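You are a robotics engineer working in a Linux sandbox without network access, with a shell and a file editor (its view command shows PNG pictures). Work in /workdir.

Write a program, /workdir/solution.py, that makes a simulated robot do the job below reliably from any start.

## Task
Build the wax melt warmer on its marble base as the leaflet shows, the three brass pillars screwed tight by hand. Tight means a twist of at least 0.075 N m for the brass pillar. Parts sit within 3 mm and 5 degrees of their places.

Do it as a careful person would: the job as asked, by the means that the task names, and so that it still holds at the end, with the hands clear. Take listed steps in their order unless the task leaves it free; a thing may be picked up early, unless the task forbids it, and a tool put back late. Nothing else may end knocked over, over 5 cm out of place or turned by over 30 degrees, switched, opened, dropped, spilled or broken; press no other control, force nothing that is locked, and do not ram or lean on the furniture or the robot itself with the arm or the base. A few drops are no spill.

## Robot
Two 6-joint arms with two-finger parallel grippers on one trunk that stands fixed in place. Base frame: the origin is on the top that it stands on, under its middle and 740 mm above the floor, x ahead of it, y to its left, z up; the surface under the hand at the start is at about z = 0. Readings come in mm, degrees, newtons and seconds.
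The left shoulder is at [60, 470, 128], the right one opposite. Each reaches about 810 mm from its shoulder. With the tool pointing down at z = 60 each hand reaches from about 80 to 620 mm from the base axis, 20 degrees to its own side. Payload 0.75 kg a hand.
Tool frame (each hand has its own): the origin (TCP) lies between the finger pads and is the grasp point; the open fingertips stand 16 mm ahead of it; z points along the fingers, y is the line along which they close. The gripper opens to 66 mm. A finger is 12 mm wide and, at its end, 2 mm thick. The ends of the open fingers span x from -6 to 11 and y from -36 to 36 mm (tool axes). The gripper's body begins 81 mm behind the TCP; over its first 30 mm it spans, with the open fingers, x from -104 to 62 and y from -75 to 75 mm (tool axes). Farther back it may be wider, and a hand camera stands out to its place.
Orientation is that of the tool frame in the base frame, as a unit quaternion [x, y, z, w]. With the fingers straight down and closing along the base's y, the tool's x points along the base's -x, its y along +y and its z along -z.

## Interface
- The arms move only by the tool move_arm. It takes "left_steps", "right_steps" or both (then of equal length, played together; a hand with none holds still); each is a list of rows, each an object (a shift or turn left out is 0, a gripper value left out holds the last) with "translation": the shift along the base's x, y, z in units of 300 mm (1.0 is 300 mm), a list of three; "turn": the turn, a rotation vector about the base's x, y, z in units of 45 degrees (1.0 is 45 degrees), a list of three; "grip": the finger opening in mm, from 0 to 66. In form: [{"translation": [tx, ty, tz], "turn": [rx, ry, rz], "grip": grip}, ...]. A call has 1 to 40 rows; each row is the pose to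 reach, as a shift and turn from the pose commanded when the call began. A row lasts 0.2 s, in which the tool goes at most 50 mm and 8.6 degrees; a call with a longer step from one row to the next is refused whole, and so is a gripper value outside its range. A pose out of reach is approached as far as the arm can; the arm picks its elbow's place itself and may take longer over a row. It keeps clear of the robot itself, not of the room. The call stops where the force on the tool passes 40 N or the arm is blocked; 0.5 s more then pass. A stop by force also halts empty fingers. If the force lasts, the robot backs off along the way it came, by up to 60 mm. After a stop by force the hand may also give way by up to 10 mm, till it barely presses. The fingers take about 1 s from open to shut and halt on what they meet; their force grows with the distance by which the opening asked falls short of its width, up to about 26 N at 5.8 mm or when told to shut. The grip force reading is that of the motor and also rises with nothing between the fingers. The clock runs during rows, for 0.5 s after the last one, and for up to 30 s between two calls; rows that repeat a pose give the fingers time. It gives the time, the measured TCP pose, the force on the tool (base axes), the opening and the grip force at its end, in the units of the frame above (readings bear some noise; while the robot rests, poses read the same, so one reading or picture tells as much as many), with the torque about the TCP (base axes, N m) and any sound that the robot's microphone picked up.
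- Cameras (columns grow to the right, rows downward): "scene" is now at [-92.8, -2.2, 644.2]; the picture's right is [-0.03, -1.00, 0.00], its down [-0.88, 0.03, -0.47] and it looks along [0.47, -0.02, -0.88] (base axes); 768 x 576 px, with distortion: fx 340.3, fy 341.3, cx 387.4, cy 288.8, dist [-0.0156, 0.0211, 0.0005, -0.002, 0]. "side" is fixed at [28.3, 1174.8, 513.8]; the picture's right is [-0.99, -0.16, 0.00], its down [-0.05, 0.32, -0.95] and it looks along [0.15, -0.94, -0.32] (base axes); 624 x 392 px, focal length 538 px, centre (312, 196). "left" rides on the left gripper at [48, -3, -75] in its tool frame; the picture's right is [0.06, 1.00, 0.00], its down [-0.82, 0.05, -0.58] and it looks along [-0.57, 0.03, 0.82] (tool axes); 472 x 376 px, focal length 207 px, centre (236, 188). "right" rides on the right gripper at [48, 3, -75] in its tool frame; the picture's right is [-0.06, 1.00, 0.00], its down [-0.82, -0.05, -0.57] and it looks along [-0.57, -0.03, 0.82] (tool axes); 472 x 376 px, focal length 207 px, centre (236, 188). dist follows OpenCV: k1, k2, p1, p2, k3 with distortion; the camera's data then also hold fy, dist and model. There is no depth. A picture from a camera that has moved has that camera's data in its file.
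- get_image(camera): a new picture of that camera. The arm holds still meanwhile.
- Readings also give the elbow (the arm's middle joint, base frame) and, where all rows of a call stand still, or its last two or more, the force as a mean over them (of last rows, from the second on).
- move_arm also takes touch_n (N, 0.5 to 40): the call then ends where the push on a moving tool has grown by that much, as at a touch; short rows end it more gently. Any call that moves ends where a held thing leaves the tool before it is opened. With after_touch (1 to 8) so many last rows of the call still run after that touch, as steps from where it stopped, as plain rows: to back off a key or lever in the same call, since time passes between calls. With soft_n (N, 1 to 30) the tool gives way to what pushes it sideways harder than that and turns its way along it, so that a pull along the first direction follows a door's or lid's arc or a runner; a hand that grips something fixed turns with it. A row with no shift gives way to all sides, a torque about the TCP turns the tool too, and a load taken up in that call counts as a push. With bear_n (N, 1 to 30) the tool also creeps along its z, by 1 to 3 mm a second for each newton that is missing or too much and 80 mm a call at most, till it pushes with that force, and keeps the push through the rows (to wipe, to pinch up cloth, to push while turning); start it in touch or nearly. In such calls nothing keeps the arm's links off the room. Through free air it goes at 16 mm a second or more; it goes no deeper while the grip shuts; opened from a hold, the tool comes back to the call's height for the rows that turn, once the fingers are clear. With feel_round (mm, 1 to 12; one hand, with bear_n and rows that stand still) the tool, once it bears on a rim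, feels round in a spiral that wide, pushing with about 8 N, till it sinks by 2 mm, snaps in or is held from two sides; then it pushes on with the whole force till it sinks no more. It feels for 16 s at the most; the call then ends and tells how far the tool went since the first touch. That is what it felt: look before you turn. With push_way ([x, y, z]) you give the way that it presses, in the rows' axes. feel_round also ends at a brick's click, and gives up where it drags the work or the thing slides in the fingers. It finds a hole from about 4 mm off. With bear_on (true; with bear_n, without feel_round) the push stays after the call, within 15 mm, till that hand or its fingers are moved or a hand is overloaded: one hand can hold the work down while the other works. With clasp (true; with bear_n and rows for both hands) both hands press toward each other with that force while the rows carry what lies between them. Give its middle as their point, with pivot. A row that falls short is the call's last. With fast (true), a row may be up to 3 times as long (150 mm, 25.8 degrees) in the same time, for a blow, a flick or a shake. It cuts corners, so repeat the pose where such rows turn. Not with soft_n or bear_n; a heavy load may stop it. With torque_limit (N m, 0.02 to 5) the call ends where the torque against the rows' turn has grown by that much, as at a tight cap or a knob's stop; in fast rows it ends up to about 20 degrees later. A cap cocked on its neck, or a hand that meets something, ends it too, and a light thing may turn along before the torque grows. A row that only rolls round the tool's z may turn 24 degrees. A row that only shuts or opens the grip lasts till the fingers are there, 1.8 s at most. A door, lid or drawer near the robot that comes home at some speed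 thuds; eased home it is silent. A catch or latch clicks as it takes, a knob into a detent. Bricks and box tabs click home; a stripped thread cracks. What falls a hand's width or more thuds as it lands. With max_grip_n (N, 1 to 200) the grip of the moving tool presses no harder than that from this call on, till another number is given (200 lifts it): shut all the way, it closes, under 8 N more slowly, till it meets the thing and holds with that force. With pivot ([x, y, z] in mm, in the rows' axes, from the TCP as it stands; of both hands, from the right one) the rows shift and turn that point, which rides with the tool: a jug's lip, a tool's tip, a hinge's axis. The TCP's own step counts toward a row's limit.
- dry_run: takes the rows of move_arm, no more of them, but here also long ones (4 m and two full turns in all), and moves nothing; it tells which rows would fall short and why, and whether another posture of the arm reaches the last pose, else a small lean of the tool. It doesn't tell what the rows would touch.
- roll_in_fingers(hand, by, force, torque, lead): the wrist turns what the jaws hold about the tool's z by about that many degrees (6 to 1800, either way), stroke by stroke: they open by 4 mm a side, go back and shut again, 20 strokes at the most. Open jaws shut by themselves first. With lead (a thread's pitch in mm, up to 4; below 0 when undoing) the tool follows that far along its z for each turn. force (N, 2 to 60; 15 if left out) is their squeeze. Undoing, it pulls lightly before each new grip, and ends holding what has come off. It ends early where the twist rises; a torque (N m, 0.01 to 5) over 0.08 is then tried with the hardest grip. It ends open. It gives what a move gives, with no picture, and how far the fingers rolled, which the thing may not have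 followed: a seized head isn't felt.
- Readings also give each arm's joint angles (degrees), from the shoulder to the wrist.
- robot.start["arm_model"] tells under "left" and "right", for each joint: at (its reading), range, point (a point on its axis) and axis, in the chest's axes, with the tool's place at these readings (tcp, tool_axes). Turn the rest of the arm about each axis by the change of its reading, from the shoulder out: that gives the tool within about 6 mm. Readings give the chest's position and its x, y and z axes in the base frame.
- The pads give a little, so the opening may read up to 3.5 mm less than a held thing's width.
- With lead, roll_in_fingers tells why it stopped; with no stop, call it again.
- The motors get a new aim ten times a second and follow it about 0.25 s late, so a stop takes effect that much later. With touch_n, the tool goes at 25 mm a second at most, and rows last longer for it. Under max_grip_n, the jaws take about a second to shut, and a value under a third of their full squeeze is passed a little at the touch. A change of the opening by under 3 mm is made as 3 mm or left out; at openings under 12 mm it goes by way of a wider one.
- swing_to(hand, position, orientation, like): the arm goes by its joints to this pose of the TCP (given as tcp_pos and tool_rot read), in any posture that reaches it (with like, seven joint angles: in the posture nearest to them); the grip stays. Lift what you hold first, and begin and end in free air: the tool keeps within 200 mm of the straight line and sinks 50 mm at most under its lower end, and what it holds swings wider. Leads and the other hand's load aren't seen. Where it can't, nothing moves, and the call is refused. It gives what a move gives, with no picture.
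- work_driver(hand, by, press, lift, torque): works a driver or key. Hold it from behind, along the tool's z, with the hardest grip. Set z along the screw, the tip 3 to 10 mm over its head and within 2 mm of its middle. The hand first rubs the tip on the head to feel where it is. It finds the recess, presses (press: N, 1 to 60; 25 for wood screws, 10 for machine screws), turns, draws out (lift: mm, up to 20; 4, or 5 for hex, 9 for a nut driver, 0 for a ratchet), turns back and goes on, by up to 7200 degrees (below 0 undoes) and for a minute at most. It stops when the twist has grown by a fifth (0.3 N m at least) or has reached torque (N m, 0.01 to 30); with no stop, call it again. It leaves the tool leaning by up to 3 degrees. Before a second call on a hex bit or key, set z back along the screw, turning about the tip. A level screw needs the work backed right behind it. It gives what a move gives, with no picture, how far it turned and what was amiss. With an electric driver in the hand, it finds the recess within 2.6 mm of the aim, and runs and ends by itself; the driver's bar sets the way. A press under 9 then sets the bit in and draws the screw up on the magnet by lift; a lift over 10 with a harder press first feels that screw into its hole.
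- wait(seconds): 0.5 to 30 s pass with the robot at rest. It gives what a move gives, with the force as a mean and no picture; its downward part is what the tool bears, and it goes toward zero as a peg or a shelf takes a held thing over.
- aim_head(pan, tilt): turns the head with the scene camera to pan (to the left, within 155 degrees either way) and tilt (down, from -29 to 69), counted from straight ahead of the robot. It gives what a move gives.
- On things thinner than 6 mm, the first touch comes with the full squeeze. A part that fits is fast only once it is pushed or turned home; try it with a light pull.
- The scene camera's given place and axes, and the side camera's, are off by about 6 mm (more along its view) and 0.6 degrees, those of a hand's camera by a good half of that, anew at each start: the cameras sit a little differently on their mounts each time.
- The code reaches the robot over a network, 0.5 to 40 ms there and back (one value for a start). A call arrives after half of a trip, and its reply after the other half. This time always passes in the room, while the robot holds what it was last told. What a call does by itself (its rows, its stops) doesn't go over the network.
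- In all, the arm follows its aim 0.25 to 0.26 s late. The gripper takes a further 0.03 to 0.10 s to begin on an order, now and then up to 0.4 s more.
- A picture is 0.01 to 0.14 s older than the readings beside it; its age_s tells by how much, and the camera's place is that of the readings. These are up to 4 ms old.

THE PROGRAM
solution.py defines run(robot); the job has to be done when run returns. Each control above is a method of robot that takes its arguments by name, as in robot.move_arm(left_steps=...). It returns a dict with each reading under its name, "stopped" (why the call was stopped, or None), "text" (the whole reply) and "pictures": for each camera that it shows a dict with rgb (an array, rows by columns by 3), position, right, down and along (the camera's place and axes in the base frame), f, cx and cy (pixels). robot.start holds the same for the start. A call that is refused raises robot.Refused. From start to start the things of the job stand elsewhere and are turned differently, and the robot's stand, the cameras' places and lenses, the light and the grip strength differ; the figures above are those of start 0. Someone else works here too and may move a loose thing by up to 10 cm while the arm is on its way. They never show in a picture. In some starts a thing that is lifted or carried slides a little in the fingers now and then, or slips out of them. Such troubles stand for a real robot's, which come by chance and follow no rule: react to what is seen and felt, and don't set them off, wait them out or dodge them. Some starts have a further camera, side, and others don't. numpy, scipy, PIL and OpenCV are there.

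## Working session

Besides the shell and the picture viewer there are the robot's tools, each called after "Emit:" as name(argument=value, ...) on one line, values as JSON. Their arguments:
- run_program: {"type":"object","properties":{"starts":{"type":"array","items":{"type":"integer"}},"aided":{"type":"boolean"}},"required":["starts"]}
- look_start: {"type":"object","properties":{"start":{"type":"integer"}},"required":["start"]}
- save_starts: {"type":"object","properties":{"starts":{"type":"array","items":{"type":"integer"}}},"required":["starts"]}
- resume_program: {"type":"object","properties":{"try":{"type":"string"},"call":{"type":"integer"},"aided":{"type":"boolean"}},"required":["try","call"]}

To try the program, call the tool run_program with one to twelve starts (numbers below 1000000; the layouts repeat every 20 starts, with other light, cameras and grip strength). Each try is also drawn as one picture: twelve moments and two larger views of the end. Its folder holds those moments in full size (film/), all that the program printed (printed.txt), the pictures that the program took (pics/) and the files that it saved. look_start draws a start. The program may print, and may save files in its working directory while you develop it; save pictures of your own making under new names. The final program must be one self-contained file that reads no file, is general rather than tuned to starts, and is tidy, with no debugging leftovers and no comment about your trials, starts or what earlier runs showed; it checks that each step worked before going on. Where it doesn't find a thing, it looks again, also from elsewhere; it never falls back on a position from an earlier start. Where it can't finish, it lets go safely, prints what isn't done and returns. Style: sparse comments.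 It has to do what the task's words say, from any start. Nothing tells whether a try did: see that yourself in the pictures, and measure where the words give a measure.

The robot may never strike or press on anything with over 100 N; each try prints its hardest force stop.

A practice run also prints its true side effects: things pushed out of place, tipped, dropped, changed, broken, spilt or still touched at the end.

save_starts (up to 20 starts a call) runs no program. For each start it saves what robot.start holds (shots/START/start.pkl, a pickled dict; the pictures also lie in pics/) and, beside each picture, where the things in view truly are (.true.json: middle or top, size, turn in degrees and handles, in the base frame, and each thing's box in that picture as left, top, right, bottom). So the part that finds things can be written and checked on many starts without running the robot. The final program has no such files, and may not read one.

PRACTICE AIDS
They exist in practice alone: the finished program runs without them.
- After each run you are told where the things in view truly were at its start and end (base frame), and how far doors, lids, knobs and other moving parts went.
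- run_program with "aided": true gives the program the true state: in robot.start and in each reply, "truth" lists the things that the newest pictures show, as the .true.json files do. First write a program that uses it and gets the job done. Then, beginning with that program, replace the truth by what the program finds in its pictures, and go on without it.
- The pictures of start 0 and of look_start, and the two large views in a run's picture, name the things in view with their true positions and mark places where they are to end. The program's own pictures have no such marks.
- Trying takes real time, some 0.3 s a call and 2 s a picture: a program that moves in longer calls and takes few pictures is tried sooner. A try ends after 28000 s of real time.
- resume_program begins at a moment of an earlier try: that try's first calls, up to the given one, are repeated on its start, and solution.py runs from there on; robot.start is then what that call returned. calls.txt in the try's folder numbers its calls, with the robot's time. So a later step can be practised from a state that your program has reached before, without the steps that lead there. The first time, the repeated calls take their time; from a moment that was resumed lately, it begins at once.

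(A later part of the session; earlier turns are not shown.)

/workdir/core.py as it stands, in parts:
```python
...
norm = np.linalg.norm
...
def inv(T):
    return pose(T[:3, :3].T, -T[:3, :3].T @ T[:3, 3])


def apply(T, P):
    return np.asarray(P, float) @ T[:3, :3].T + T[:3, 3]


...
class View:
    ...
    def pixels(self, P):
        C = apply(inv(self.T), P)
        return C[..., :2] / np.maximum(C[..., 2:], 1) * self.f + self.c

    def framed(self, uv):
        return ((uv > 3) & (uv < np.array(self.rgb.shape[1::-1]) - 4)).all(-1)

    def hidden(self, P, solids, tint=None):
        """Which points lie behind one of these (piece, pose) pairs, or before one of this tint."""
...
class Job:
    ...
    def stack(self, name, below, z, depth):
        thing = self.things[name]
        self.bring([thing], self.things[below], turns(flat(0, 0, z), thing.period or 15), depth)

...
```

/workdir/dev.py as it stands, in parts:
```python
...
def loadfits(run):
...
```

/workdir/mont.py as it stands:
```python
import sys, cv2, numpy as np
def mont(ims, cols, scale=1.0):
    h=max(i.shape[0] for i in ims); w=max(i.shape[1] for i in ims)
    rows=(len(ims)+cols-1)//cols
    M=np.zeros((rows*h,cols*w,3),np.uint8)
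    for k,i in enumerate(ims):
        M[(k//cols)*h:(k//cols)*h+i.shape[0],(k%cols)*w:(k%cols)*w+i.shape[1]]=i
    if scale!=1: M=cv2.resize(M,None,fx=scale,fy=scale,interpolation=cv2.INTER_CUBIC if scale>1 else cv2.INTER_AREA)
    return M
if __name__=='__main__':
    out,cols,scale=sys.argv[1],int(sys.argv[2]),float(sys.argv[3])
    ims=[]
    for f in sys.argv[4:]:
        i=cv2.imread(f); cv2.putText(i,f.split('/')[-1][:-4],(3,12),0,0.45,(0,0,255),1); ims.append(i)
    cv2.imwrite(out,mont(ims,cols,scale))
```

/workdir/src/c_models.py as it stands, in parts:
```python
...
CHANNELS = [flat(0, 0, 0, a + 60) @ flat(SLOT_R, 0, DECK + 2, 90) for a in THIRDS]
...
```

```bash
cd /workdir && cat src/e_scene.py && cat dbg.py e7.py dev.py
```

```text
# ---- The table as the head camera sees it ----

CELL = 3.0
TABLE = np.stack(np.meshgrid(np.arange(60, 690, CELL), np.arange(-560, 560, CELL), [0.0], indexing="ij"), -1)[:, :, 0]


def find_leaflet(view):
    _, T = max((search(view, LEAFLET, flat(520, y), 150, 5, range(-16, 17, 4), blur=2.5) for y in (-100, 50, 200)),
               key=lambda found: found[0])
    return fit(view, LEAFLET, T, [10, 10, 0.1, 0.01, 0.01, 4])[0]


def open_table(view):
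    """The cells of the table that no known thing covers in this picture."""
    covered = np.zeros(view.rgb.shape[:2], np.uint8)
    for piece, T in view.solids:
        cv2.fillConvexPoly(covered, silhouette(view, apply(T, piece.P))[1].round().astype(np.int32), 1)
    uv = view.pixels(TABLE)
    return view.framed(uv) & (sample(cv2.dilate(covered, np.ones((5, 5))).astype(np.float32), uv) == 0)


def table_colours(view, free):
    """Log brightness, red over green and green over blue of each cell, against the bare table's."""
    logs = np.log(cv2.GaussianBlur(view.rgb.astype(np.float32), (0, 0), 0.7) + 12)
    r, g, b = (sample(logs[..., c], view.pixels(TABLE)) for c in range(3))
    colours = np.stack([(r + g + b) / 3, r - g, g - b], -1)
    return colours - np.median(colours[free], 0)


def find_on_table(view, thing):
    """The best match for a thing among the spots that have its colour and size, with its score."""
    free = open_table(view)
    off = (table_colours(view, free) - thing.colour) / ([0.25, 0.05, 0.05] + abs(thing.colour) * [0, 0.25, 0.15])
    alike = (np.exp(-(off ** 2).sum(-1) / 2) * free).astype(np.float32)
    width = thing.size / CELL
    spots = cv2.GaussianBlur(alike, (0, 0), 0.6 * width) - cv2.GaussianBlur(alike, (0, 0), 1.5 * width)
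    peaks = np.argwhere((spots == cv2.dilate(spots, np.ones((13, 13)))) & (spots > max(0.03, 0.25 * spots.max())))
    strength = spots[tuple(peaks.T)]
    model, best = thing.assembly(), (0.0, None)
    for i in np.argsort(-strength)[:4]:
        spot = TABLE[tuple(peaks[i])]
        spot = spot + (view.T[:3, 3] - spot) * min(thing.height, 18) / view.T[2, 3]
        _, T = search(view, model, flat(*spot[:2]), 57 if thing.period else 18, 3, thing.yaws(6))
        T = fit(view, model, T, [4, 4, 0.1, 0.01, 0.01, 4 if thing.period else 0.01], (3, 2, 2))[0]
        score = search(view, model, T, 0, 1, blur=1.0)[0] * min(1.0, strength[i] / 0.25) ** 0.5
        best = max(best, (score, T), key=lambda found: found[0])
    return best


def make_things():
    wood, white = (-0.75, 0.19, 0.14), (0.08, -0.08, -0.18)
    things = dict(base=Thing("marble base", BASE, white, 70, 120),
                  stand=Thing("pane stand", STAND, wood, 50, 180),
                  block=Thing("pillar block", BLOCK, wood, 25, 180),
                  plate=Thing("top plate", PLATE, (-0.96, -0.1, -0.24), 68, 120, width=55.5, grip=23),
                  holder=Thing("teal holder", HOLDER, (-0.45, -0.62, -0.23), 23, width=46, grip=26),
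                  light=Thing("night light", LIGHT, (-0.45, 0.75, -0.11), 18, width=38, grip=24.5, force=10),
                  dish=Thing("melt dish", DISH, white, 30, width=60, grip=25),
                  wax=Thing("wax melt", WAX, (-0.2, 0.21, -0.73), 17, width=33, grip=23.5, force=10))
    for y in RACK_PLACES:
        Thing("brass pillar", PILLAR, (-0.4, 0.2, 0.6), 8, width=14, grip=75).put(flat(0, y, 6), things["block"])
        Thing("amber pane", PANE, (-0.6, 0.47, 0.45), 30, 180, width=3, grip=62).put(flat(0, y, 10), things["stand"])
    return things


import pickle, sys
np.set_printoptions(suppress=True, linewidth=200, precision=1)
FITS, _fit, _send, _look, VIEWS = [], fit, Arm.send, Arm.look, {}
VERBOSE = True
def fit(view, model, T, sigma, reaches=(6, 4, 3, 2, 2), frame=None):
    r = _fit(view, model, T, sigma, reaches, frame)
    who = sys._getframe(1)
    if who.f_code.co_name not in ('find_on_table', 'find_leaflet', 'find_mount'):
        th = who.f_locals.get('thing'); name = th.name if th else ''
        VIEWS[id(view.rgb)] = view.rgb
        FITS.append(dict(who=who.f_code.co_name, name=name, rgb=view.rgb, f=view.f, c=view.c, cam=view.T.copy(), solids=list(view.solids), model=model, T0=T, T=r[0], sigma=sigma, frame=frame, share=r[1], count=r[2]))
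        if VERBOSE: print('  fit%d' % (len(FITS) - 1), who.f_code.co_name, name, '%.2f %d' % r[1:], gap(T, r[0]))
    return r
def dump():
    import gzip
    class P(pickle.Pickler):
        def reducer_override(s, o):
            if isinstance(o, Piece): return dict, (dict(o.__dict__, pid=id(o)),)
            return NotImplemented
    with gzip.open('fits.pkl.gz', 'wb', 1) as f: P(f).dump(FITS)
    pickle.dump(MOVES, open('moves.pkl', 'wb'))
MOVES = []
def _logsend(self, commands, **o):
    c0, q0 = self.command.copy(), self.q.copy()
    r = _send(self, commands, **o)
    MOVES.append(dict(side=self.side, c0=c0, q0=q0, commands=np.array(commands), q=self.q.copy(), offset=self.offset.copy(), o=o, held=len(self.children), t=self.reply['time'], who=sys._getframe(3).f_code.co_name, force=self.reply[self.side + '_ft_force'], torque=self.reply[self.side + '_wrist_torque'], opening=self.opening))
    return r
Arm.send = _logsend
class Count:
    def __init__(s, robot, n=0): s.robot, s.n, s.start, s.Refused, s.last = robot, n, robot.start, robot.Refused, robot.start
    def __getattr__(s, name):
        def call(**k):
            s.last = getattr(s.robot, name)(**k); s.n += 1
            return s.last
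        return call
SKIP = ('robot', 'arms', 'left', 'right', 'things', 'base', 'all', 'fixed')
def checkpoint(J, tag):
    owners = J.all + J.arms
    st = dict(n=J.robot.n, things=[(owners.index(t.parent) if t.parent else None, t.local) for t in J.all],
              arms=[{k: v for k, v in a.__dict__.items() if k not in ('robot', 'children')} for a in J.arms],
              job={k: v for k, v in J.__dict__.items() if k not in SKIP and isinstance(v, (np.ndarray, float, int, bool))},
              sets={k: [J.all.index(t) for t in v] for k, v in J.__dict__.items() if isinstance(v, set)})
    pickle.dump(st, open('ck_%s.pkl' % tag, 'wb')); print('CK', tag, J.robot.n)
def restore(robot, path):
    st = pickle.load(open(path, 'rb'))
    class Dummy:
        start = pickle.load(open('/workdir/shots/0/start.pkl', 'rb'))
    J = Job(Dummy); J.robot = Count(robot, st['n']); owners = J.all + J.arms
    for a, d in zip(J.arms, st['arms']): a.__dict__.update(d); a.robot = J.robot
    for t in J.all: t.children = []
    for t, (p, L) in zip(J.all, st['things']):
        t.parent, t.local = None if p is None else owners[p], L
        if t.parent: t.parent.children.append(t)
    J.__dict__.update(st['job'])
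    for k, v in st['sets'].items(): setattr(J, k, {J.all[i] for i in v})
    return J
def trace(cls, name, post=None):
    f = getattr(cls, name)
    def g(self, *a, **k):
        try: r = f(self, *a, **k)
        except Exception as e:
            print('  !', name, type(e).__name__, e); raise
        if post: post(self, r, *a, **k)
        return r
    setattr(cls, name, g)
def true_of(J, thing):
    names = {'marble base': 'marble warmer base', 'teal holder': 'teal tealight holder', 'night light': 'red night light', 'top plate': 'black top plate', 'melt dish': 'white melt dish', 'wax melt': 'purple wax melt'}
    c = [t for t in (J.robot.last.get('truth') or []) if t['name'] == names.get(thing.name, thing.name)]
    if not c: return ''
    t = min(c, key=lambda t: norm(np.array(t['centre'][:2]) - thing.T[:2, 3]))
    return 'true %s y%d t%d z%s' % (t['centre'][:2], t['yaw'], t['tilt'], t['foot_top_z'])
def now(a): return 't%d' % a.reply['time']
trace(Job, 'pick', lambda J, r, arm, thing, grasp: print(' pick', now(arm), arm.side[0], thing.name, 'tilt %d' % round(lean(grasp)), r, 'open', arm.opening, gap(inv(grasp), thing.local) if r else '', 'f%d' % len(FITS)))
trace(Job, 'place', lambda J, r, arm, thing, parent, seat, depth: print(' place', now(arm), r, 'f%d' % len(FITS)))
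_move = Arm.move
def _m(self, *g, **k):
    r = _move(self, *g, **k); fr = sys._getframe(1)
    if fr.f_code.co_name == 'place' and k.get('free') is False:
        L = fr.f_locals; print('   down', L['aside'], L['dz'], gap(np.eye(4), inv(L['target']()) @ L['thing'].T))
    return r
Arm.move = _m
_seated = Job.seated
def _s(self, arm, thing, depth):
    r = _seated(self, arm, thing, depth); f = FITS[-1]
    print(' seated', r, '%.2f' % f['share'], gap(f['T0'], f['T']), true_of(self, thing), '|', true_of(self, self.base)); return r
Job.seated = _s
def _twist(arm, r, *a, **k):
    if 'torque_limit' in k: print('   twist', now(arm), arm.side[0], 'tilt %d' % lean(arm.T), k['torque_limit'], 'by %.0f' % (arm.q[5] - arm.q5), 'STOP' if not r else '', arm.opening)
    arm.q5 = arm.q[5]
trace(Arm, 'roll', _twist); trace(Arm, 'follow', _twist)
trace(Job, 'screw', lambda J, r, pillar, arm: print(' screwed', J.base.T[:2, 3], '%.1f' % heading(J.base.T[:, 0])))
trace(Job, 'survey', lambda J, r, wanted: print(' survey', [t.name[:6] for t in wanted] if len(wanted) < 3 else '', wanted[0].T[:2, 3]))
trace(Arm, 'anchor', lambda a, r: a.reply['time'] > 12 and print('  anchor', a.side))
VERBOSE=False
RESUME=None
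def run(robot):
    if RESUME: J=restore(robot,'/workdir/runs/%s/ck_%d.pkl'%RESUME)
    else: J=Job(Count(robot))
    try:
        if not RESUME: J.prepare(); print([a.offset for a in J.arms],J.head_shift)
        for i,(name,step) in enumerate(J.steps()):
            if RESUME and i<RESUME[1]: continue
            checkpoint(J,i); step()
    except Trouble as e: print('TROUBLE',e)
    finally: dump()
from core import *
import pickle, json, glob, time
from mont import mont
np.set_printoptions(suppress=True,linewidth=200,precision=2)
def draw(view, items, k=3, crop=True, pad=15, flip=True, label=None):
    im = cv2.resize(view.rgb[..., ::-1], None, fx=k, fy=k, interpolation=cv2.INTER_CUBIC)
    U=[]
    for model,T in items:
        for p,P,n in outline(view, model, T):
            for u in view.pixels(apply(T,P)):
                cv2.circle(im, tuple(((u + .5) * k - .5).round().astype(int).tolist()), 1 if k>1.5 else 0, (255, 0, 0) if p.tint not in('black','teal','purple') else (0,0,255), -1); U.append(u)
    if crop and U:
        U=np.array(U); a=(np.maximum((U.min(0)-pad)*k,0)).astype(int); b=((U.max(0)+pad)*k).astype(int)
        im=im[a[1]:b[1],a[0]:b[0]]
    im=np.ascontiguousarray(im[::-1, ::-1] if flip else im)
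    if label: cv2.putText(im,label,(3,12),0,0.45,(0,0,255),1)
    return im
class Fake:
    def __init__(s,st): s.start=st
def start(s): return pickle.load(open(f'shots/{s}/start.pkl','rb'))
def truth(s):
    out=[]
    for f in glob.glob(f'shots/{s}/pics/000_*.true.json'):
        for t in json.load(open(f))['things']:
            if not any(o['name']==t['name'] and o['centre']==t['centre'] for o in out): out.append(t)
    return out
def loadfits(run):
    import gzip
    F=pickle.load(gzip.open(glob.glob(f'runs/{run}*/fits.pkl.gz')[0]))
    memo={}
    def pc(d):
        if id(d) not in memo:
            p=Piece.__new__(Piece); p.__dict__.update(d); memo[id(d)]=p
        return memo[id(d)]
    for e in F:
        v=View.__new__(View); v.rgb,v.f,v.c,v.T,v.maps=e['rgb'],e['f'],e['c'],e['cam'],{}
        v.solids=[(pc(p),T) for p,T in e['solids']]; e['view']=v; e['model']=[pc(p) for p in e['model']]
    return F
def show(run,idx,cols=4,k=2,crop=True,out='v/a.png',scale=1,pad=25):
    F=loadfits(run) if isinstance(run,str) else run
    cv2.imwrite(out,mont([draw(F[i]['view'],[(F[i]['model'],F[i]['T'])],k=k,crop=crop,pad=pad,label=f"{i} {F[i]['who']} {F[i]['share']:.2f}") for i in idx],cols,scale))
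```

```bash
cd /workdir && cat src/f_job.py
```

```text
# ---- The job ----

class Room:
    """Distances from balls to groups of convex pieces."""

    def __init__(self, groups):
        planes = [piece.planes @ inv(T) for group in groups for piece, T in group]
        self.planes = np.vstack(planes)
        self.pieces, self.groups = (np.cumsum([0] + [len(p) for p in parts[:-1]]) for parts in (planes, groups))

    def gaps(self, T, balls):
        d = apply(T, balls[:, :3]) @ self.planes[:, :3].T + self.planes[:, 3]
        return np.minimum.reduceat((np.maximum.reduceat(d, self.pieces, axis=1) - balls[:, 3:]).min(0), self.groups)


def level(T, z=0.0):
    return flat(T[0, 3], T[1, 3], z, heading(T[:, 0]))


def grasp_of(height, direction, tilt, aside=2.4):
    """The tool in a thing's frame. The pads' middle lies a little aside of the tool's axis."""
    R = rz(direction) @ ry(-tilt) @ DOWN
    return pose(R, UP * (height - 10 + 0.08 * tilt) - R @ [aside, 0, 10])


def turns(seat, step):
    return [seat @ flat(0, 0, 0, a) for a in range(0, 360, step)]


def open_width(thing):
    return min(66.0, thing.width + 18)


class Job:
    def __init__(self, robot):
        self.robot = robot
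        self.left, self.right = self.arms = [Arm(robot, "left"), Arm(robot, "right")]
        self.things = make_things()
        self.base = self.things["base"]
        self.all = [thing for root in self.things.values() for thing in root.family()]
        self.fixed, self.head_shift = solids(ROBOT, np.eye(4)), np.zeros(3)
        self.leaflet = None

    # -- Looking --

    def groups(self, skip=()):
        return [self.fixed, solids(LEAFLET, self.leaflet)] + [solids(t.model, t.T) for t in self.all if t not in skip]

    def pieces(self, skip=()):
        return sum(self.groups(skip), [])

    def head_view(self):
        for arm in self.arms:
            self.park(arm)
        view = View(self.robot.get_image(camera="scene")["pictures"]["scene"])
        view.T[:3, 3] += self.head_shift
        return view

    def survey(self, wanted):
        """Find these things on the table with the head camera."""
        view = self.head_view()
        if self.leaflet is None:
            self.leaflet = find_leaflet(view)
        unknown = [thing for root in wanted for thing in root.family()]
        for thing in wanted:
            view.solids = self.pieces(unknown)
            score, T = find_on_table(view, thing)
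            if score < 0.15:
                raise Trouble("the %s is not to be seen" % thing.name)
            thing.put(level(T))
            unknown = [other for other in unknown if other not in thing.family()]

    def sight(self, view, thing, radius, sigma=(5, 5, 1, 0.4, 0.4, 3)):
        """Look for a standing thing, with what is on it, near where it was; if it is there, note its pose."""
        own, model = view.solids, thing.assembly()
        view.solids = own + [s for other in self.all if other not in thing.family() for s in solids(other.model, other.T)]
        start = thing.T if thing.parent else level(thing.T)
        sigma = np.multiply(sigma, [1, 1, 1, 1, 1, 1 if thing.period else 0.01])
        T = start
        if radius:
            _, T = search(view, model, T, radius, 2 + radius / 40, range(-8, 9, 4) if thing.period else [0], blur=2)
        if radius and thing.period == 120:
            _, T = search(view, model, T, 2, 2, range(-60, 60, 2))
        T, share, count = fit(view, model, T, sigma)
        view.solids = own
        if share < 0.6 or count < 20:
            return False
        thing.put(T, thing.parent)
        return True

    def viewpoint(self, arm, point, yaw=0.0, back=10.0, distance=120.0):
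        """A free pose from which the hand's camera sees this point."""
        room, balls = Room(self.groups(arm.children)), self.balls(arm)
        for distance in np.arange(distance, distance + 130, 15):
            T = arm.aim(point, yaw)
            T = arm.eased(T @ pose(np.eye(3), [back, 0, -distance]), point)
            if room.gaps(T, balls).min() > 20:
                break
        return T

    def calibrate(self):
        for _ in range(3):
            sightings = []
            for arm in self.arms:
                for yaw, back, distance in ((0, 10, 170), (-80, 10, 130), (80, 10, 130), (0, 110, 130), (0, 0, 110)):
                    self.travel(arm, self.viewpoint(arm, apply(self.base.T, UP * DECK), yaw, back, distance))
                    view, known = arm.look(), self.base.T
                    first = not any(who is arm for who, _, _ in sightings)
                    if self.sight(view, self.base, 60 if first else 25, (20, 20, 20, 5, 5, 5)):
                        sightings.append((arm, arm.q, inv(view.T) @ self.base.T))
                        known, miss = calibrate(self.arms, sightings)
                    self.base.put(known)
            if all(sum(who is arm for who, _, _ in sightings) >= 3 for arm in self.arms) and miss < 6:
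                return
            self.survey([self.base])
        raise Trouble("the hands' cameras could not be tuned on the base")

    # -- Moving about --

    def balls(self, arm, opening=None):
        balls = hand_balls(arm.opening if opening is None else opening)
        for thing in arm.children:
            P = np.vstack([piece.P[::1 + len(piece.P) // 24] for piece in thing.model] + [np.outer(range(0, int(thing.height), 15), UP)])
            balls = np.vstack([balls, np.c_[apply(thing.local, P), np.full(len(P), 1.0)]])
        return balls

    def lifted(self, arm, T, dz):
        """T raised; where that is out of reach, tilted about the lowest point of the hand or of what it holds."""
        T = raised(T, dz)
        return arm.eased(T, apply(T, arm.children[0].local[:3, 3] if arm.children else [0, 0, 16]))

    def travel(self, arm, goal, **options):
        """Up, across at the least height that clears everything, and down."""
        for other in self.arms:
            if other is not arm:
                self.park(other)
        self.cross(arm, goal, **options)

    def cross(self, arm, goal, **options):
        start, room, balls = arm.T, Room(self.groups(arm.children)), self.balls(arm, max(arm.opening, options.get("grip", 0)))
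        near = arm.children or norm(gap(start, goal)[:2]) < 60
        routes = []
        for z in range(40 if near else 140, 340, 20):
            a, b = (self.lifted(arm, T, z - T[2, 3]) if z > T[2, 3] + 4 else T for T in (start, goal))
            legs = [(start, a), (b, goal)]
            worst = min(room.gaps(T, balls).min() for T in arm.between(a, b, np.linspace(0, 1, 25)))
            ends = min(room.gaps(T, balls).min() for leg in legs for T in arm.between(*leg, [0.25, 0.5, 0.75]))
            routes.append((min(worst, ends + 15), [T for T in (a, b) if T is not start and T is not goal]))
            if worst > 20:
                break
        arm.move(*max(routes, key=lambda route: route[0])[1], goal, speed=130 if arm.children else 200, **options)
        if abs(arm.bias).max() > 2.5:
            arm.anchor()
            arm.move(goal, speed=70)

    def park(self, arm):
        goal = arm.aim(arm.shoulder + [230, arm.sign * 20, 130])
        if arm.parked:
            return
        if self.leaflet is None:
            arm.anchor()
            arm.move(goal, speed=200)
        else:
            self.cross(arm, goal)
        arm.parked = True

    # -- Choosing an arm and a grasp --

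    def effort(self, arm, T, lift, room, balls):
        """What speaks against this tool pose with a straight lift from it; infinite if it cannot be."""
        if not (arm.reaches(T) and arm.reaches(raised(T, lift))):
            return np.inf
        gaps = np.min([room.gaps(raised(T, dz), balls) for dz in (0, 20, 40)], 0)
        if gaps.min() < 1:
            return np.inf
        roll = abs(ik(arm.shoulder, T)[5])
        return (np.maximum(0, 16 - gaps) ** 2).sum() * 0.2 + 0.05 * roll + max(0, stretch(arm.shoulder, raised(T, lift)) - 585) * 0.3

    def plan(self, thing, seats, parent, arms=None, tilts=(0, 8, 15, 22, 30, 38)):
        """The best (effort, arm, grasp, seat) to take a thing to one of these seats on its parent, or on the table."""
        rooms = [Room(self.groups([thing, below])) for below in (thing.parent, parent)]
        balls = [hand_balls(open_width(thing)), hand_balls(min(66, thing.width + 6))]
        best, known = (np.inf, None, None, None), {}
        for tilt in tilts:
            for arm in arms or self.arms:
                for direction in (0, 180) if thing.period == 180 else np.arange(0, 360, 15) - heading(thing.T[:, 0]):
                    grasp = grasp_of(thing.grip, direction, tilt)
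                    taking = tilt + self.effort(arm, level(thing.T, thing.T[2, 3]) @ grasp, 22 if thing.parent else 10, rooms[0], balls[0])
                    for seat in seats if taking < best[0] else ():
                        T = (parent.T @ seat if parent else seat) @ grasp
                        key = (arm, *T.round(1).flat)
                        if key not in known:
                            known[key] = self.effort(arm, T, 16, rooms[1], balls[1])
                        if taking + known[key] < best[0]:
                            best = (taking + known[key], arm, grasp, seat)
        return best

    # -- Taking and setting down --

    def approach(self, arm, thing, grasp, opening):
        """Bring the open fingers round a thing; False if it is not where it was thought to be."""
        root, planned = thing.root(), thing.T
        clear = thing.height - apply(grasp, UP * 16)[2] + 8

        def goal(dz):
            return self.lifted(arm, level(thing.T, thing.T[2, 3]) @ grasp, dz)

        for attempt in range(3):
            self.travel(arm, goal(clear + 18), grip=opening)
            view, before = arm.look(), thing.T
            if not self.sight(view, root, 45 if attempt == 0 else 12):
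                self.survey([root])
                return False
            moved = gap(planned, thing.T)
            if norm(moved[:3]) > 15 or abs(moved[5]) > 8:
                return False
            if norm(gap(before, thing.T)[:2]) < 4:
                break
        if opening < thing.width + 12:
            arm.move(goal(clear), speed=70)
            arm.settle(goal(clear), apply(goal(clear), UP * 16), 1.0, 3)
        arm.move(goal(10), goal(0), speed=70)
        arm.settle(goal(0), apply(goal(0), UP * 8), 1.0, 3)
        return True

    def withdraw(self, arm, thing):
        arm.grip(min(66, thing.width + 8))
        arm.move(self.lifted(arm, arm.T, thing.T[2, 3] + thing.height - arm.T[2, 3] + 42), speed=70)

    def pick(self, arm, thing, grasp):
        if not self.approach(arm, thing, grasp, open_width(thing)):
            return False
        arm.grip(0, thing.force)
        if abs(arm.opening + 1 - thing.width) > 3.5:
            self.withdraw(arm, thing)
            return False
        aside = apply(inv(arm.T) @ thing.T, UP * thing.grip)[1]
        thing.put(nudge(thing.T, np.r_[-arm.T[:3, 1] * aside, 0, 0, 0]), arm)
        arm.move(raised(arm.T, 22), speed=50, free=False)
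        self.in_hand(arm.look(), arm)
        return True

    def in_hand(self, view, arm):
        """Measure how the held thing lies in the fingers."""
        thing = arm.children[0]
        T, share, count = fit(view, thing.model, thing.T, [1.5, 0.7, 1.5, 0.7, 1, 0.7], frame=arm.T @ flat(0, 0, 8))
        if share < 0.5:
            return False
        thing.put(T, arm)
        return True

    def place(self, arm, thing, parent, seat, depth):
        """Lower the held thing into its seat, which is that deep; False if it stays on the rim."""
        def target():
            return parent.T @ seat if parent else seat

        def goal(dz, aside=(0, 0)):
            return self.lifted(arm, target() @ flat(*aside) @ inv(thing.local), dz)

        def look():
            view = arm.look()
            self.in_hand(view, arm)
            if parent:
                self.sight(view, parent.root(), 6, (3, 3, 2, 0.6, 0.6, 2))

        self.travel(arm, goal(depth + 22))
        look()
        for aside in ((0, 0), (0, 0), (1.5, 0), (-1.5, 0), (0, 1.5), (0, -1.5)):
            arm.move(goal(depth + 8), speed=50)
            look()
            arm.move(goal(depth + 3, aside), speed=50)
            arm.settle(goal(depth + 3, aside), apply(target(), [*aside, depth + 3]), 0.7, 4)
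            for dz in (-3, -7):
                arm.move(goal(dz, aside), speed=25, free=False)
                if (inv(target()) @ thing.T)[2, 3] < max(2.0, 0.4 * depth):
                    thing.put(target(), parent)
                    return True
        return False

    def seated(self, arm, thing, depth):
        """Look whether a thing that was let go sits in its place."""
        view, seat = arm.look(), thing.local
        self.sight(view, thing.root(), 0, (3, 3, 2, 0.6, 0.6, 2))
        seen = self.sight(view, thing, 0, (2, 2, 2, 2, 2, 2))
        off = gap(seat, thing.local)
        thing.local = seat
        return True

    def bring(self, things, parent, seats, depth):
        """Take one of these things to one of these seats, trying again whatever goes wrong."""
        for _ in range(10):
            (effort, arm, grasp, seat), thing = min(((self.plan(t, seats, parent), t) for t in things), key=lambda r: r[0][0])
            if arm is None:
                things = [self.relay(things, parent, seats)]
                continue
            if not self.pick(arm, thing, grasp):
                continue
            if not self.place(arm, thing, parent, seat, depth):
                raise Trouble("the %s does not go in" % thing.name)
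            if thing.model is PILLAR and parent is self.base:
                return thing
            self.withdraw(arm, thing)
            if self.seated(arm, thing, depth):
                return thing
        raise Trouble("the %s could not be put in place" % things[0].name)

    def stations(self, thing):
        """Where a thing can be put down on its way from one hand to the other."""
        if thing.model is PANE:
            return [(self.base, turns(seat, 180), CHANNEL_DEPTH) for seat in self.vacant(CHANNELS)]
        spots = [flat(x, y) for x in range(160, 330, 40) for y in range(-120, 130, 40)]
        room, ball = Room(self.groups([thing])), np.array([[0, 0, 10, thing.size]])
        return [(None, turns(T, 30), 3) for T in sorted(spots, key=lambda T: -room.gaps(T, ball).min())[:4]]

    def relay(self, things, parent, seats):
        best = (np.inf, None, None)
        for thing in things:
            home = thing.T, thing.parent
            for station in self.stations(thing):
                there, _, _, seat = self.plan(thing, station[1], station[0])
                if seat is not None:
                    thing.put(station[0].T @ seat if station[0] else seat, station[0])
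                    best = min(best, (there + self.plan(thing, seats, parent)[0], thing, station), key=lambda r: r[0])
                    thing.put(*home)
        if best[1] is None:
            raise Trouble("the %s is out of reach" % things[0].name)
        return self.bring([best[1]], *best[2])

    def vacant(self, seats):
        return [seat for seat in seats if all(norm(gap(seat, thing.local)[:2]) > 10 for thing in self.base.children)]

    # -- Screwing --

    def stroke(self, pillar, arm, tilt):
        """The longest clockwise run of directions in which this arm can hold the pillar."""
        room, balls = Room(self.groups([pillar, self.base])), hand_balls(24)
        foot, best, run = flat(*pillar.T[:3, 3]), [], []
        for direction in arm.azimuth(foot[:3, 3]) + np.arange(150, -151, -5):
            T = foot @ grasp_of(SCREW_GRIP, direction, tilt)
            run = run + [direction] if arm.reaches(T, 1) and room.gaps(T, balls).min() > 6 else []
            best = max(best, run, key=len)
        return best

    def screw(self, pillar, arm):
        """Run a pillar down in strokes until it seats, twist it as hard as the fingers can, and test the twist."""
        def grasp(direction):
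            return grasp_of(SCREW_GRIP, direction, tilt, 2.4 if tilt else 1.5)

        def hold(direction):
            return flat(*pillar.T[:3, 3]) @ grasp(direction)

        options = [(self.stroke(pillar, a, tilt), a, tilt) for a in self.arms for tilt in (0, 10, 18, 26, 34)]
        run, chosen, tilt = max(options, key=lambda o: len(o[0]) * (0.3 if o[2] else 1) - 0.2 * o[2] + 3 * (o[1] is arm))
        if len(run) < 8:
            raise Trouble("a pillar is out of reach for screwing")
        if chosen is not arm:
            self.withdraw(arm, pillar)
            arm = chosen
            while not self.approach(arm, pillar, flat(0, 0, 0, -heading(pillar.T[:, 0])) @ grasp(run[0]), 30):
                pass
        stage, test, now = 0, 0.09, heading(-arm.T[:, 0])
        for _ in range(40):
            sweep, step, limit = ((300, 15, 0.05), (30, 5, 0.14), (30, 5, test))[stage]
            now = run[0] + wrap(heading(-arm.T[:, 0]) - run[0] + 150) - 150
            first = min(run[0], max(now, run[-1] + sweep))
            last = max(run[-1], first - sweep)
            arm.grip(24)
            if not tilt and lean(arm.T) < 2:
                arm.roll(arm.command[5] + now - first)
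            else:
                arm.move(hold(first), speed=110)
            self.sight(arm.look(), self.base, 4, (3, 3, 2, 0.6, 0.6, 2))
            miss = gap(arm.T, hold(first))
            if norm(miss[:2]) > 1.2 or abs(miss[2]) > 5 or norm(miss[3:5]) > 1.2:
                arm.move(hold(first), speed=60)
                arm.settle(hold(first), hold(first)[:3, 3], 0.9, 3)
            arm.relax(0.4, grip=0, max_grip_n=200)
            if tilt:
                poses = [hold(d) for d in np.linspace(first, last, int((first - last) / min(step, 7)) + 2)[1:]]
                felt = not arm.follow(poses, free=False, torque_limit=limit)
            else:
                felt = not arm.roll(arm.command[5] + first - last, step, torque_limit=limit)
            if stage == 2 and felt:
                pillar.local[2, 3] = DECK
                return self.withdraw(arm, pillar)
            if stage == 2:
                stage, test = 0, max(0.078, test - 0.006)
            elif felt or stage == 1:
                stage += 1
        raise Trouble("a pillar does not get tight")

    # -- The steps --

    def prepare(self):
        for arm in self.arms:
            arm.find_mount(self.robot.start["pictures"][arm.side])
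        self.survey(list(self.things.values()))
        self.calibrate()
        base = self.base.T
        self.survey([self.base])
        self.head_shift = base[:3, 3] - self.base.T[:3, 3]
        for thing in self.things.values():
            thing.put(base if thing is self.base else flat(*self.head_shift) @ thing.T)
        self.leaflet = flat(*self.head_shift) @ self.leaflet

    def stack(self, name, below, z, depth):
        thing = self.things[name]
        self.bring([thing], self.things[below], turns(flat(0, 0, z), thing.period or 15), depth)

    def hardest(self, things, seats, step):
        return max(self.vacant(seats), key=lambda seat: min(self.plan(t, turns(seat, step), self.base)[0] for t in things))

    def add_pillar(self):
        loose = [t for t in self.all if t.model is PILLAR and t.parent is not self.base]
        pillar = self.bring(loose, self.base, turns(self.hardest(loose, STUDS, 15), 15), 7)
        self.screw(pillar, next(arm for arm in self.arms if not arm.parked))

    def add_pane(self):
        loose = [t for t in self.all if t.model is PANE and t.parent is not self.base]
        self.bring(loose, self.base, turns(self.hardest(loose, CHANNELS, 180), 180), CHANNEL_DEPTH)

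    def steps(self):
        return ([("the teal holder in the brass ring", lambda: self.stack("holder", "base", DECK, 5.5)),
                 ("the night light in the holder", lambda: self.stack("light", "holder", 19, 7))]
                + [("pillar %d screwed tight" % n, self.add_pillar) for n in (1, 2, 3)]
                + [("pane %d in its channel" % n, self.add_pane) for n in (1, 2, 3)]
                + [("the top plate on the pins", lambda: self.stack("plate", "base", DECK + 95, 10)),
                   ("the dish on the collar", lambda: self.stack("dish", "plate", 10.5, 6.5)),
                   ("the wax melt in the dish", lambda: self.stack("wax", "dish", 9.5, 13))])
```

View /workdir/start0/pics/000_scene.png

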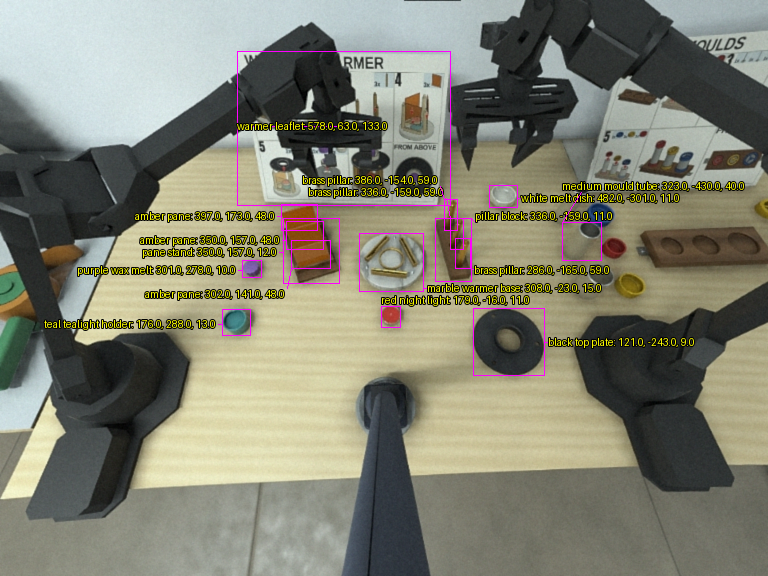

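```bash
cd /workdir && ls runs runs/018_start18 runs/018_start18/film | head -80; tail -60 runs/018_start18/printed.txt; cat mont.py
```

```text
runs:
002_start0
003_start0
004_start1
004_start3
005_start1
006_start0
007_start0
007_start2
008_start0
009_start0
010_start0
011_start0
012_start0
013_start0
014_start0
015_start0
016_start0
017_start0
018_start0
018_start18

runs/018_start18:
calls.txt
ck_0.pkl
ck_1.pkl
ck_2.pkl
ck_3.pkl
ck_4.pkl
ck_5.pkl
ck_6.pkl
film
film.png
fits.pkl.gz
moves.pkl
pics
printed.txt
solution.py

runs/018_start18/film:
00_0s.png
01_29s.png
02_80s.png
03_101s.png
04_149s.png
05_189s.png
06_277s.png
07_347s.png
08_482s.png
09_595s.png
10_785s.png
11_868s.png
   twist t301 r tilt 25 0.05 by 118  12.9
   twist t321 r tilt 26 0.05 by 118  12.9
   twist t337 r tilt 25 0.05 by 117  12.9
   twist t355 r tilt 25 0.05 by 116  13.2
   twist t369 r tilt 25 0.05 by 116  12.9
   twist t389 r tilt 26 0.05 by 116  12.9
   twist t405 r tilt 25 0.05 by 10 STOP 12.9
   twist t418 r tilt 25 0.14 by 21 STOP 12.9
   twist t423 r tilt 25 0.09 by 3 STOP 12.9
 screwed [428.8   8.3] 113.8
CK 3 195
 pick t440 r brass pillar tilt 22 True open 12.9 [ 1.9 -0.9 -0.4  0.6  0.2 -0.3] f52
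   down (0, 0) -3 [ 0.4  1.2 -0.5 -0.   0.1  0.1]
 place t456 True f56
   twist t490 l tilt 0 0.05 by 300  12.9
   twist t503 l tilt 0 0.05 by 300  12.9
   twist t520 l tilt 0 0.05 by 300  12.9
   twist t534 l tilt 0 0.05 by 175 STOP 12.9
   twist t541 l tilt 0 0.14 by 29  12.9
   twist t547 l tilt 1 0.09 by 20 STOP 12.9
 screwed [426.8  14.5] 110.5
CK 4 267
 pick t571 r brass pillar tilt 0 True open 12.9 [ 0.9 -0.5 -0.2  0.3  0.6 -0.1] f65
   down (0, 0) -3 [ 0.2  2.1  1.2  0.1 -0.3  0.2]
 place t587 True f69
   twist t606 r tilt 2 0.05 by 300  13.2
   twist t623 r tilt 2 0.05 by 300  12.9
   twist t656 r tilt 1 0.05 by 300  13.2
   twist t671 r tilt 3 0.05 by 176 STOP 13.2
   twist t681 r tilt 0 0.14 by 29  12.9
   twist t685 r tilt 1 0.09 by 2 STOP 12.9
 screwed [422.2  10.1] 112.6
CK 5 340
 pick t708 l amber pane tilt 0 True open 1.7 [-2.   0.8 -0.2 -0.6 -0.6 -0.3] f77
   down (0, 0) -3 [ 0.2 -0.7  5.8 -0.7  0.3  0.3]
   down (0, 0) -7 [-4.7 -0.3  1.8 -1.1  1.3 -0.1]
 place t728 True f81
 seated True 0.62 [-0.7  0.4  0.1 -0.3 -0.1  1. ] true [382.0, 17.0] y-97 t11 z[18.0, 105.0] | true [421.0, 14.0] y-97 t0 z[0.0, 30.0]
  anchor right
 pick t758 r amber pane tilt 8 True open 1.7 [ 0.1  0.8 -0.8 -0.4  0.1  0.8] f85
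   down (0, 0) -3 [-0.3  1.1 -0.6  0.  -0.1 -0.1]
 place t776 True f89
 seated True 0.94 [ 1.2 -1.7  0.6 -1.5 -0.3  0. ] true [438.0, -21.0] y-156 t12 z[18.0, 106.0] | true [421.0, 14.0] y-97 t0 z[0.0, 30.0]
CK 6 387
 pick t798 l amber pane tilt 8 True open 1.7 [ 0.5  1.2 -0.  -1.   0.3 -0.4] f93
  anchor left
   down (0, 0) -3 [-3.1  0.3  7.6  0.4  1.   0.1]
   down (0, 0) -7 [-4.5  0.4  7.5  0.3  1.8  0. ]
   down (0, 0) -3 [-3.5  1.4  7.5  0.4  0.9  0.3]
   down (0, 0) -7 [-4.8  0.9  7.   0.6  1.5  0. ]
   down (1.5, 0) -3 [-1.2  0.   6.9  0.1  1.  -0.1]
   down (1.5, 0) -7 [-1.9  0.3  6.8  0.3  1.4 -0. ]
   down (-1.5, 0) -3 [-5.5  0.5  7.2  0.   0.8  0. ]
   down (-1.5, 0) -7 [-6.3  0.4  6.8  0.2  1.5  0.2]
   down (0, 1.5) -3 [-1.8  1.5  7.2  0.2  1.   0.4]
   down (0, 1.5) -7 [-2.   1.5  6.8  0.3  1.3  0.4]
   down (0, -1.5) -3 [-2.3 -1.4  6.6  0.2  0.9  0.2]
   down (0, -1.5) -7 [-2.7 -1.6  6.3  0.1  1.4  0.2]
 place t868 False f107
TROUBLE the amber pane does not go in
import sys, cv2, numpy as np
def mont(ims, cols, scale=1.0):
    h=max(i.shape[0] for i in ims); w=max(i.shape[1] for i in ims)
    rows=(len(ims)+cols-1)//cols
    M=np.zeros((rows*h,cols*w,3),np.uint8)
    for k,i in enumerate(ims):
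        M[(k//cols)*h:(k//cols)*h+i.shape[0],(k%cols)*w:(k%cols)*w+i.shape[1]]=i
    if scale!=1: M=cv2.resize(M,None,fx=scale,fy=scale,interpolation=cv2.INTER_CUBIC if scale>1 else cv2.INTER_AREA)
    return M
if __name__=='__main__':
    out,cols,scale=sys.argv[1],int(sys.argv[2]),float(sys.argv[3])
    ims=[]
    for f in sys.argv[4:]:
        i=cv2.imread(f); cv2.putText(i,f.split('/')[-1][:-4],(3,12),0,0.45,(0,0,255),1); ims.append(i)
    cv2.imwrite(out,mont(ims,cols,scale))
```

```bash
cd /workdir && cat > t11.py <<'E'
from dev import *
F=loadfits('018_start18')
for i in range(74,92): print(i,F[i]['who'],F[i]['name'],'%.2f'%F[i]['share'])
ims=[]
for i in (75,76,79,80):
    ims.append(cv2.resize(F[i]['view'].rgb[::-1,::-1,::-1],None,fx=1.6,fy=1.6,interpolation=cv2.INTER_CUBIC))
cv2.imwrite('v/a.png',mont(ims,2))
E
python t11.py
```

```text
74 sight marble base 0.89
75 sight pane stand 0.86
76 in_hand amber pane 0.91
77 in_hand amber pane 0.59
78 sight marble base 0.87
79 in_hand amber pane 0.89
80 sight marble base 0.86
81 sight marble base 0.82
82 sight amber pane 0.62
83 sight marble base 0.75
84 in_hand amber pane 0.76
85 in_hand amber pane 0.62
86 sight marble base 0.85
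87 in_hand amber pane 0.81
88 sight marble base 0.84
89 sight marble base 0.85
90 sight amber pane 0.94
91 sight pane stand 0.95
```

View /workdir/v/a.png

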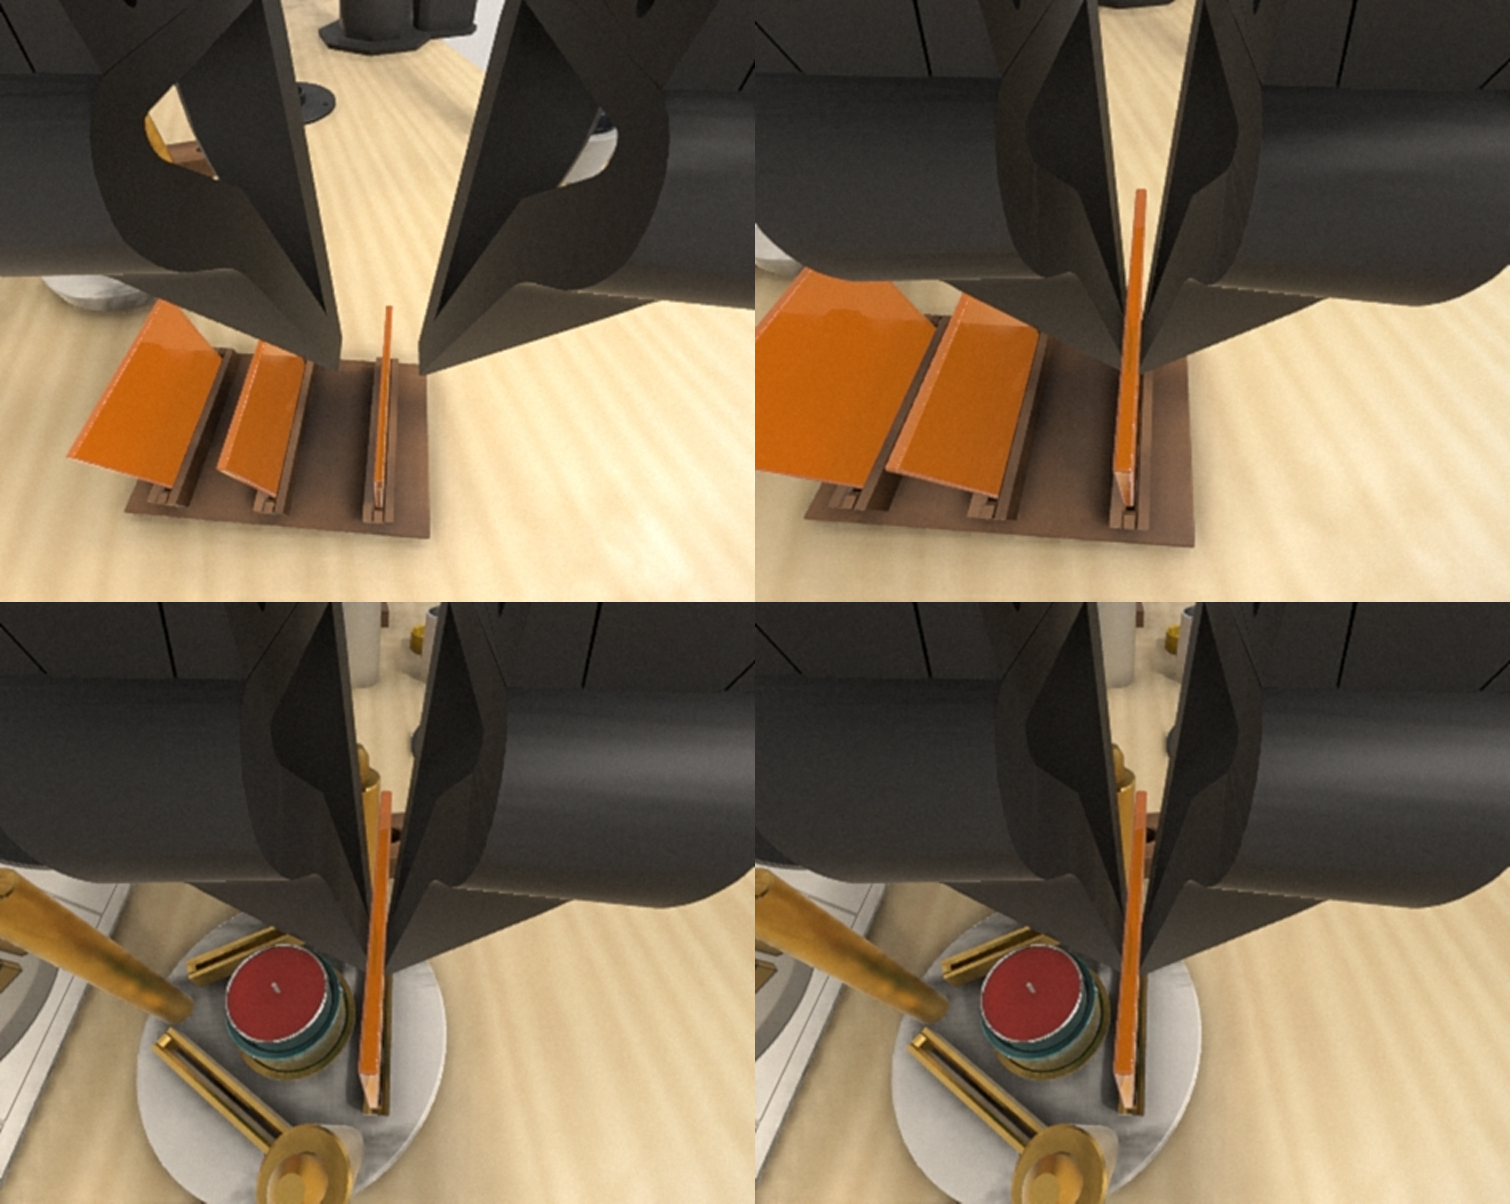

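```bash
cd /workdir && cat > t11.py <<'E'
from dev import *
F=loadfits('018_start18')
# rectified top views of channels at z=30 and z=27
ims=[]
def rect(view,T,z,xs=(-42,42),ys=(-8,8),k=12):
    g=np.stack(np.meshgrid(np.arange(xs[0],xs[1],1/k),np.arange(ys[0],ys[1],1/k),[z]),-1)[:,:,0]
    uv=view.pixels(apply(T,g)).astype(np.float32)
    im=cv2.remap(view.rgb[...,::-1].copy(),uv[...,0],uv[...,1],cv2.INTER_CUBIC)
    for x in (-37,-34,34,37): cv2.line(im,(int((x-xs[0])*k),0),(int((x-xs[0])*k),20),(255,0,0))
    for y in (-4.5,-1.5,1.5,4.5): cv2.line(im,(0,int((y-ys[0])*k)),(20,int((y-ys[0])*k)),(255,0,0))
    return im
c=[]
for i,e in enumerate(F):
    if e['name']=='marble base' and e['share']>0.8:
        for ch in CHANNELS:
            T=e['T']@ch; T[2,3]=e['T'][2,3]
            eye=apply(inv(T),e['view'].T[:3,3])
            P=apply(T,[[x,0,30] for x in range(-36,37,6)])
            if not e['view'].hidden(P,e['view'].solids).any() and e['view'].framed(e['view'].pixels(P)).all(): c.append((norm(eye-[0,0,30])+abs(eye[1]),i,T,eye))
c.sort(key=lambda r:r[0])
for d,i,T,eye in c[:6]:
    print(i,eye); ims.append(rect(F[i]['view'],T,30))
cv2.imwrite('v/a.png',mont(ims,1))
E
python t11.py
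```

```text
16 [-28.08   8.13 122.15]
25 [-26.78   7.52 149.82]
17 [-29.64   7.94 158.66]
26 [-29.11   6.43 163.68]
23 [-29.15   7.99 162.15]
88 [ 60.13   8.18 168.66]
```

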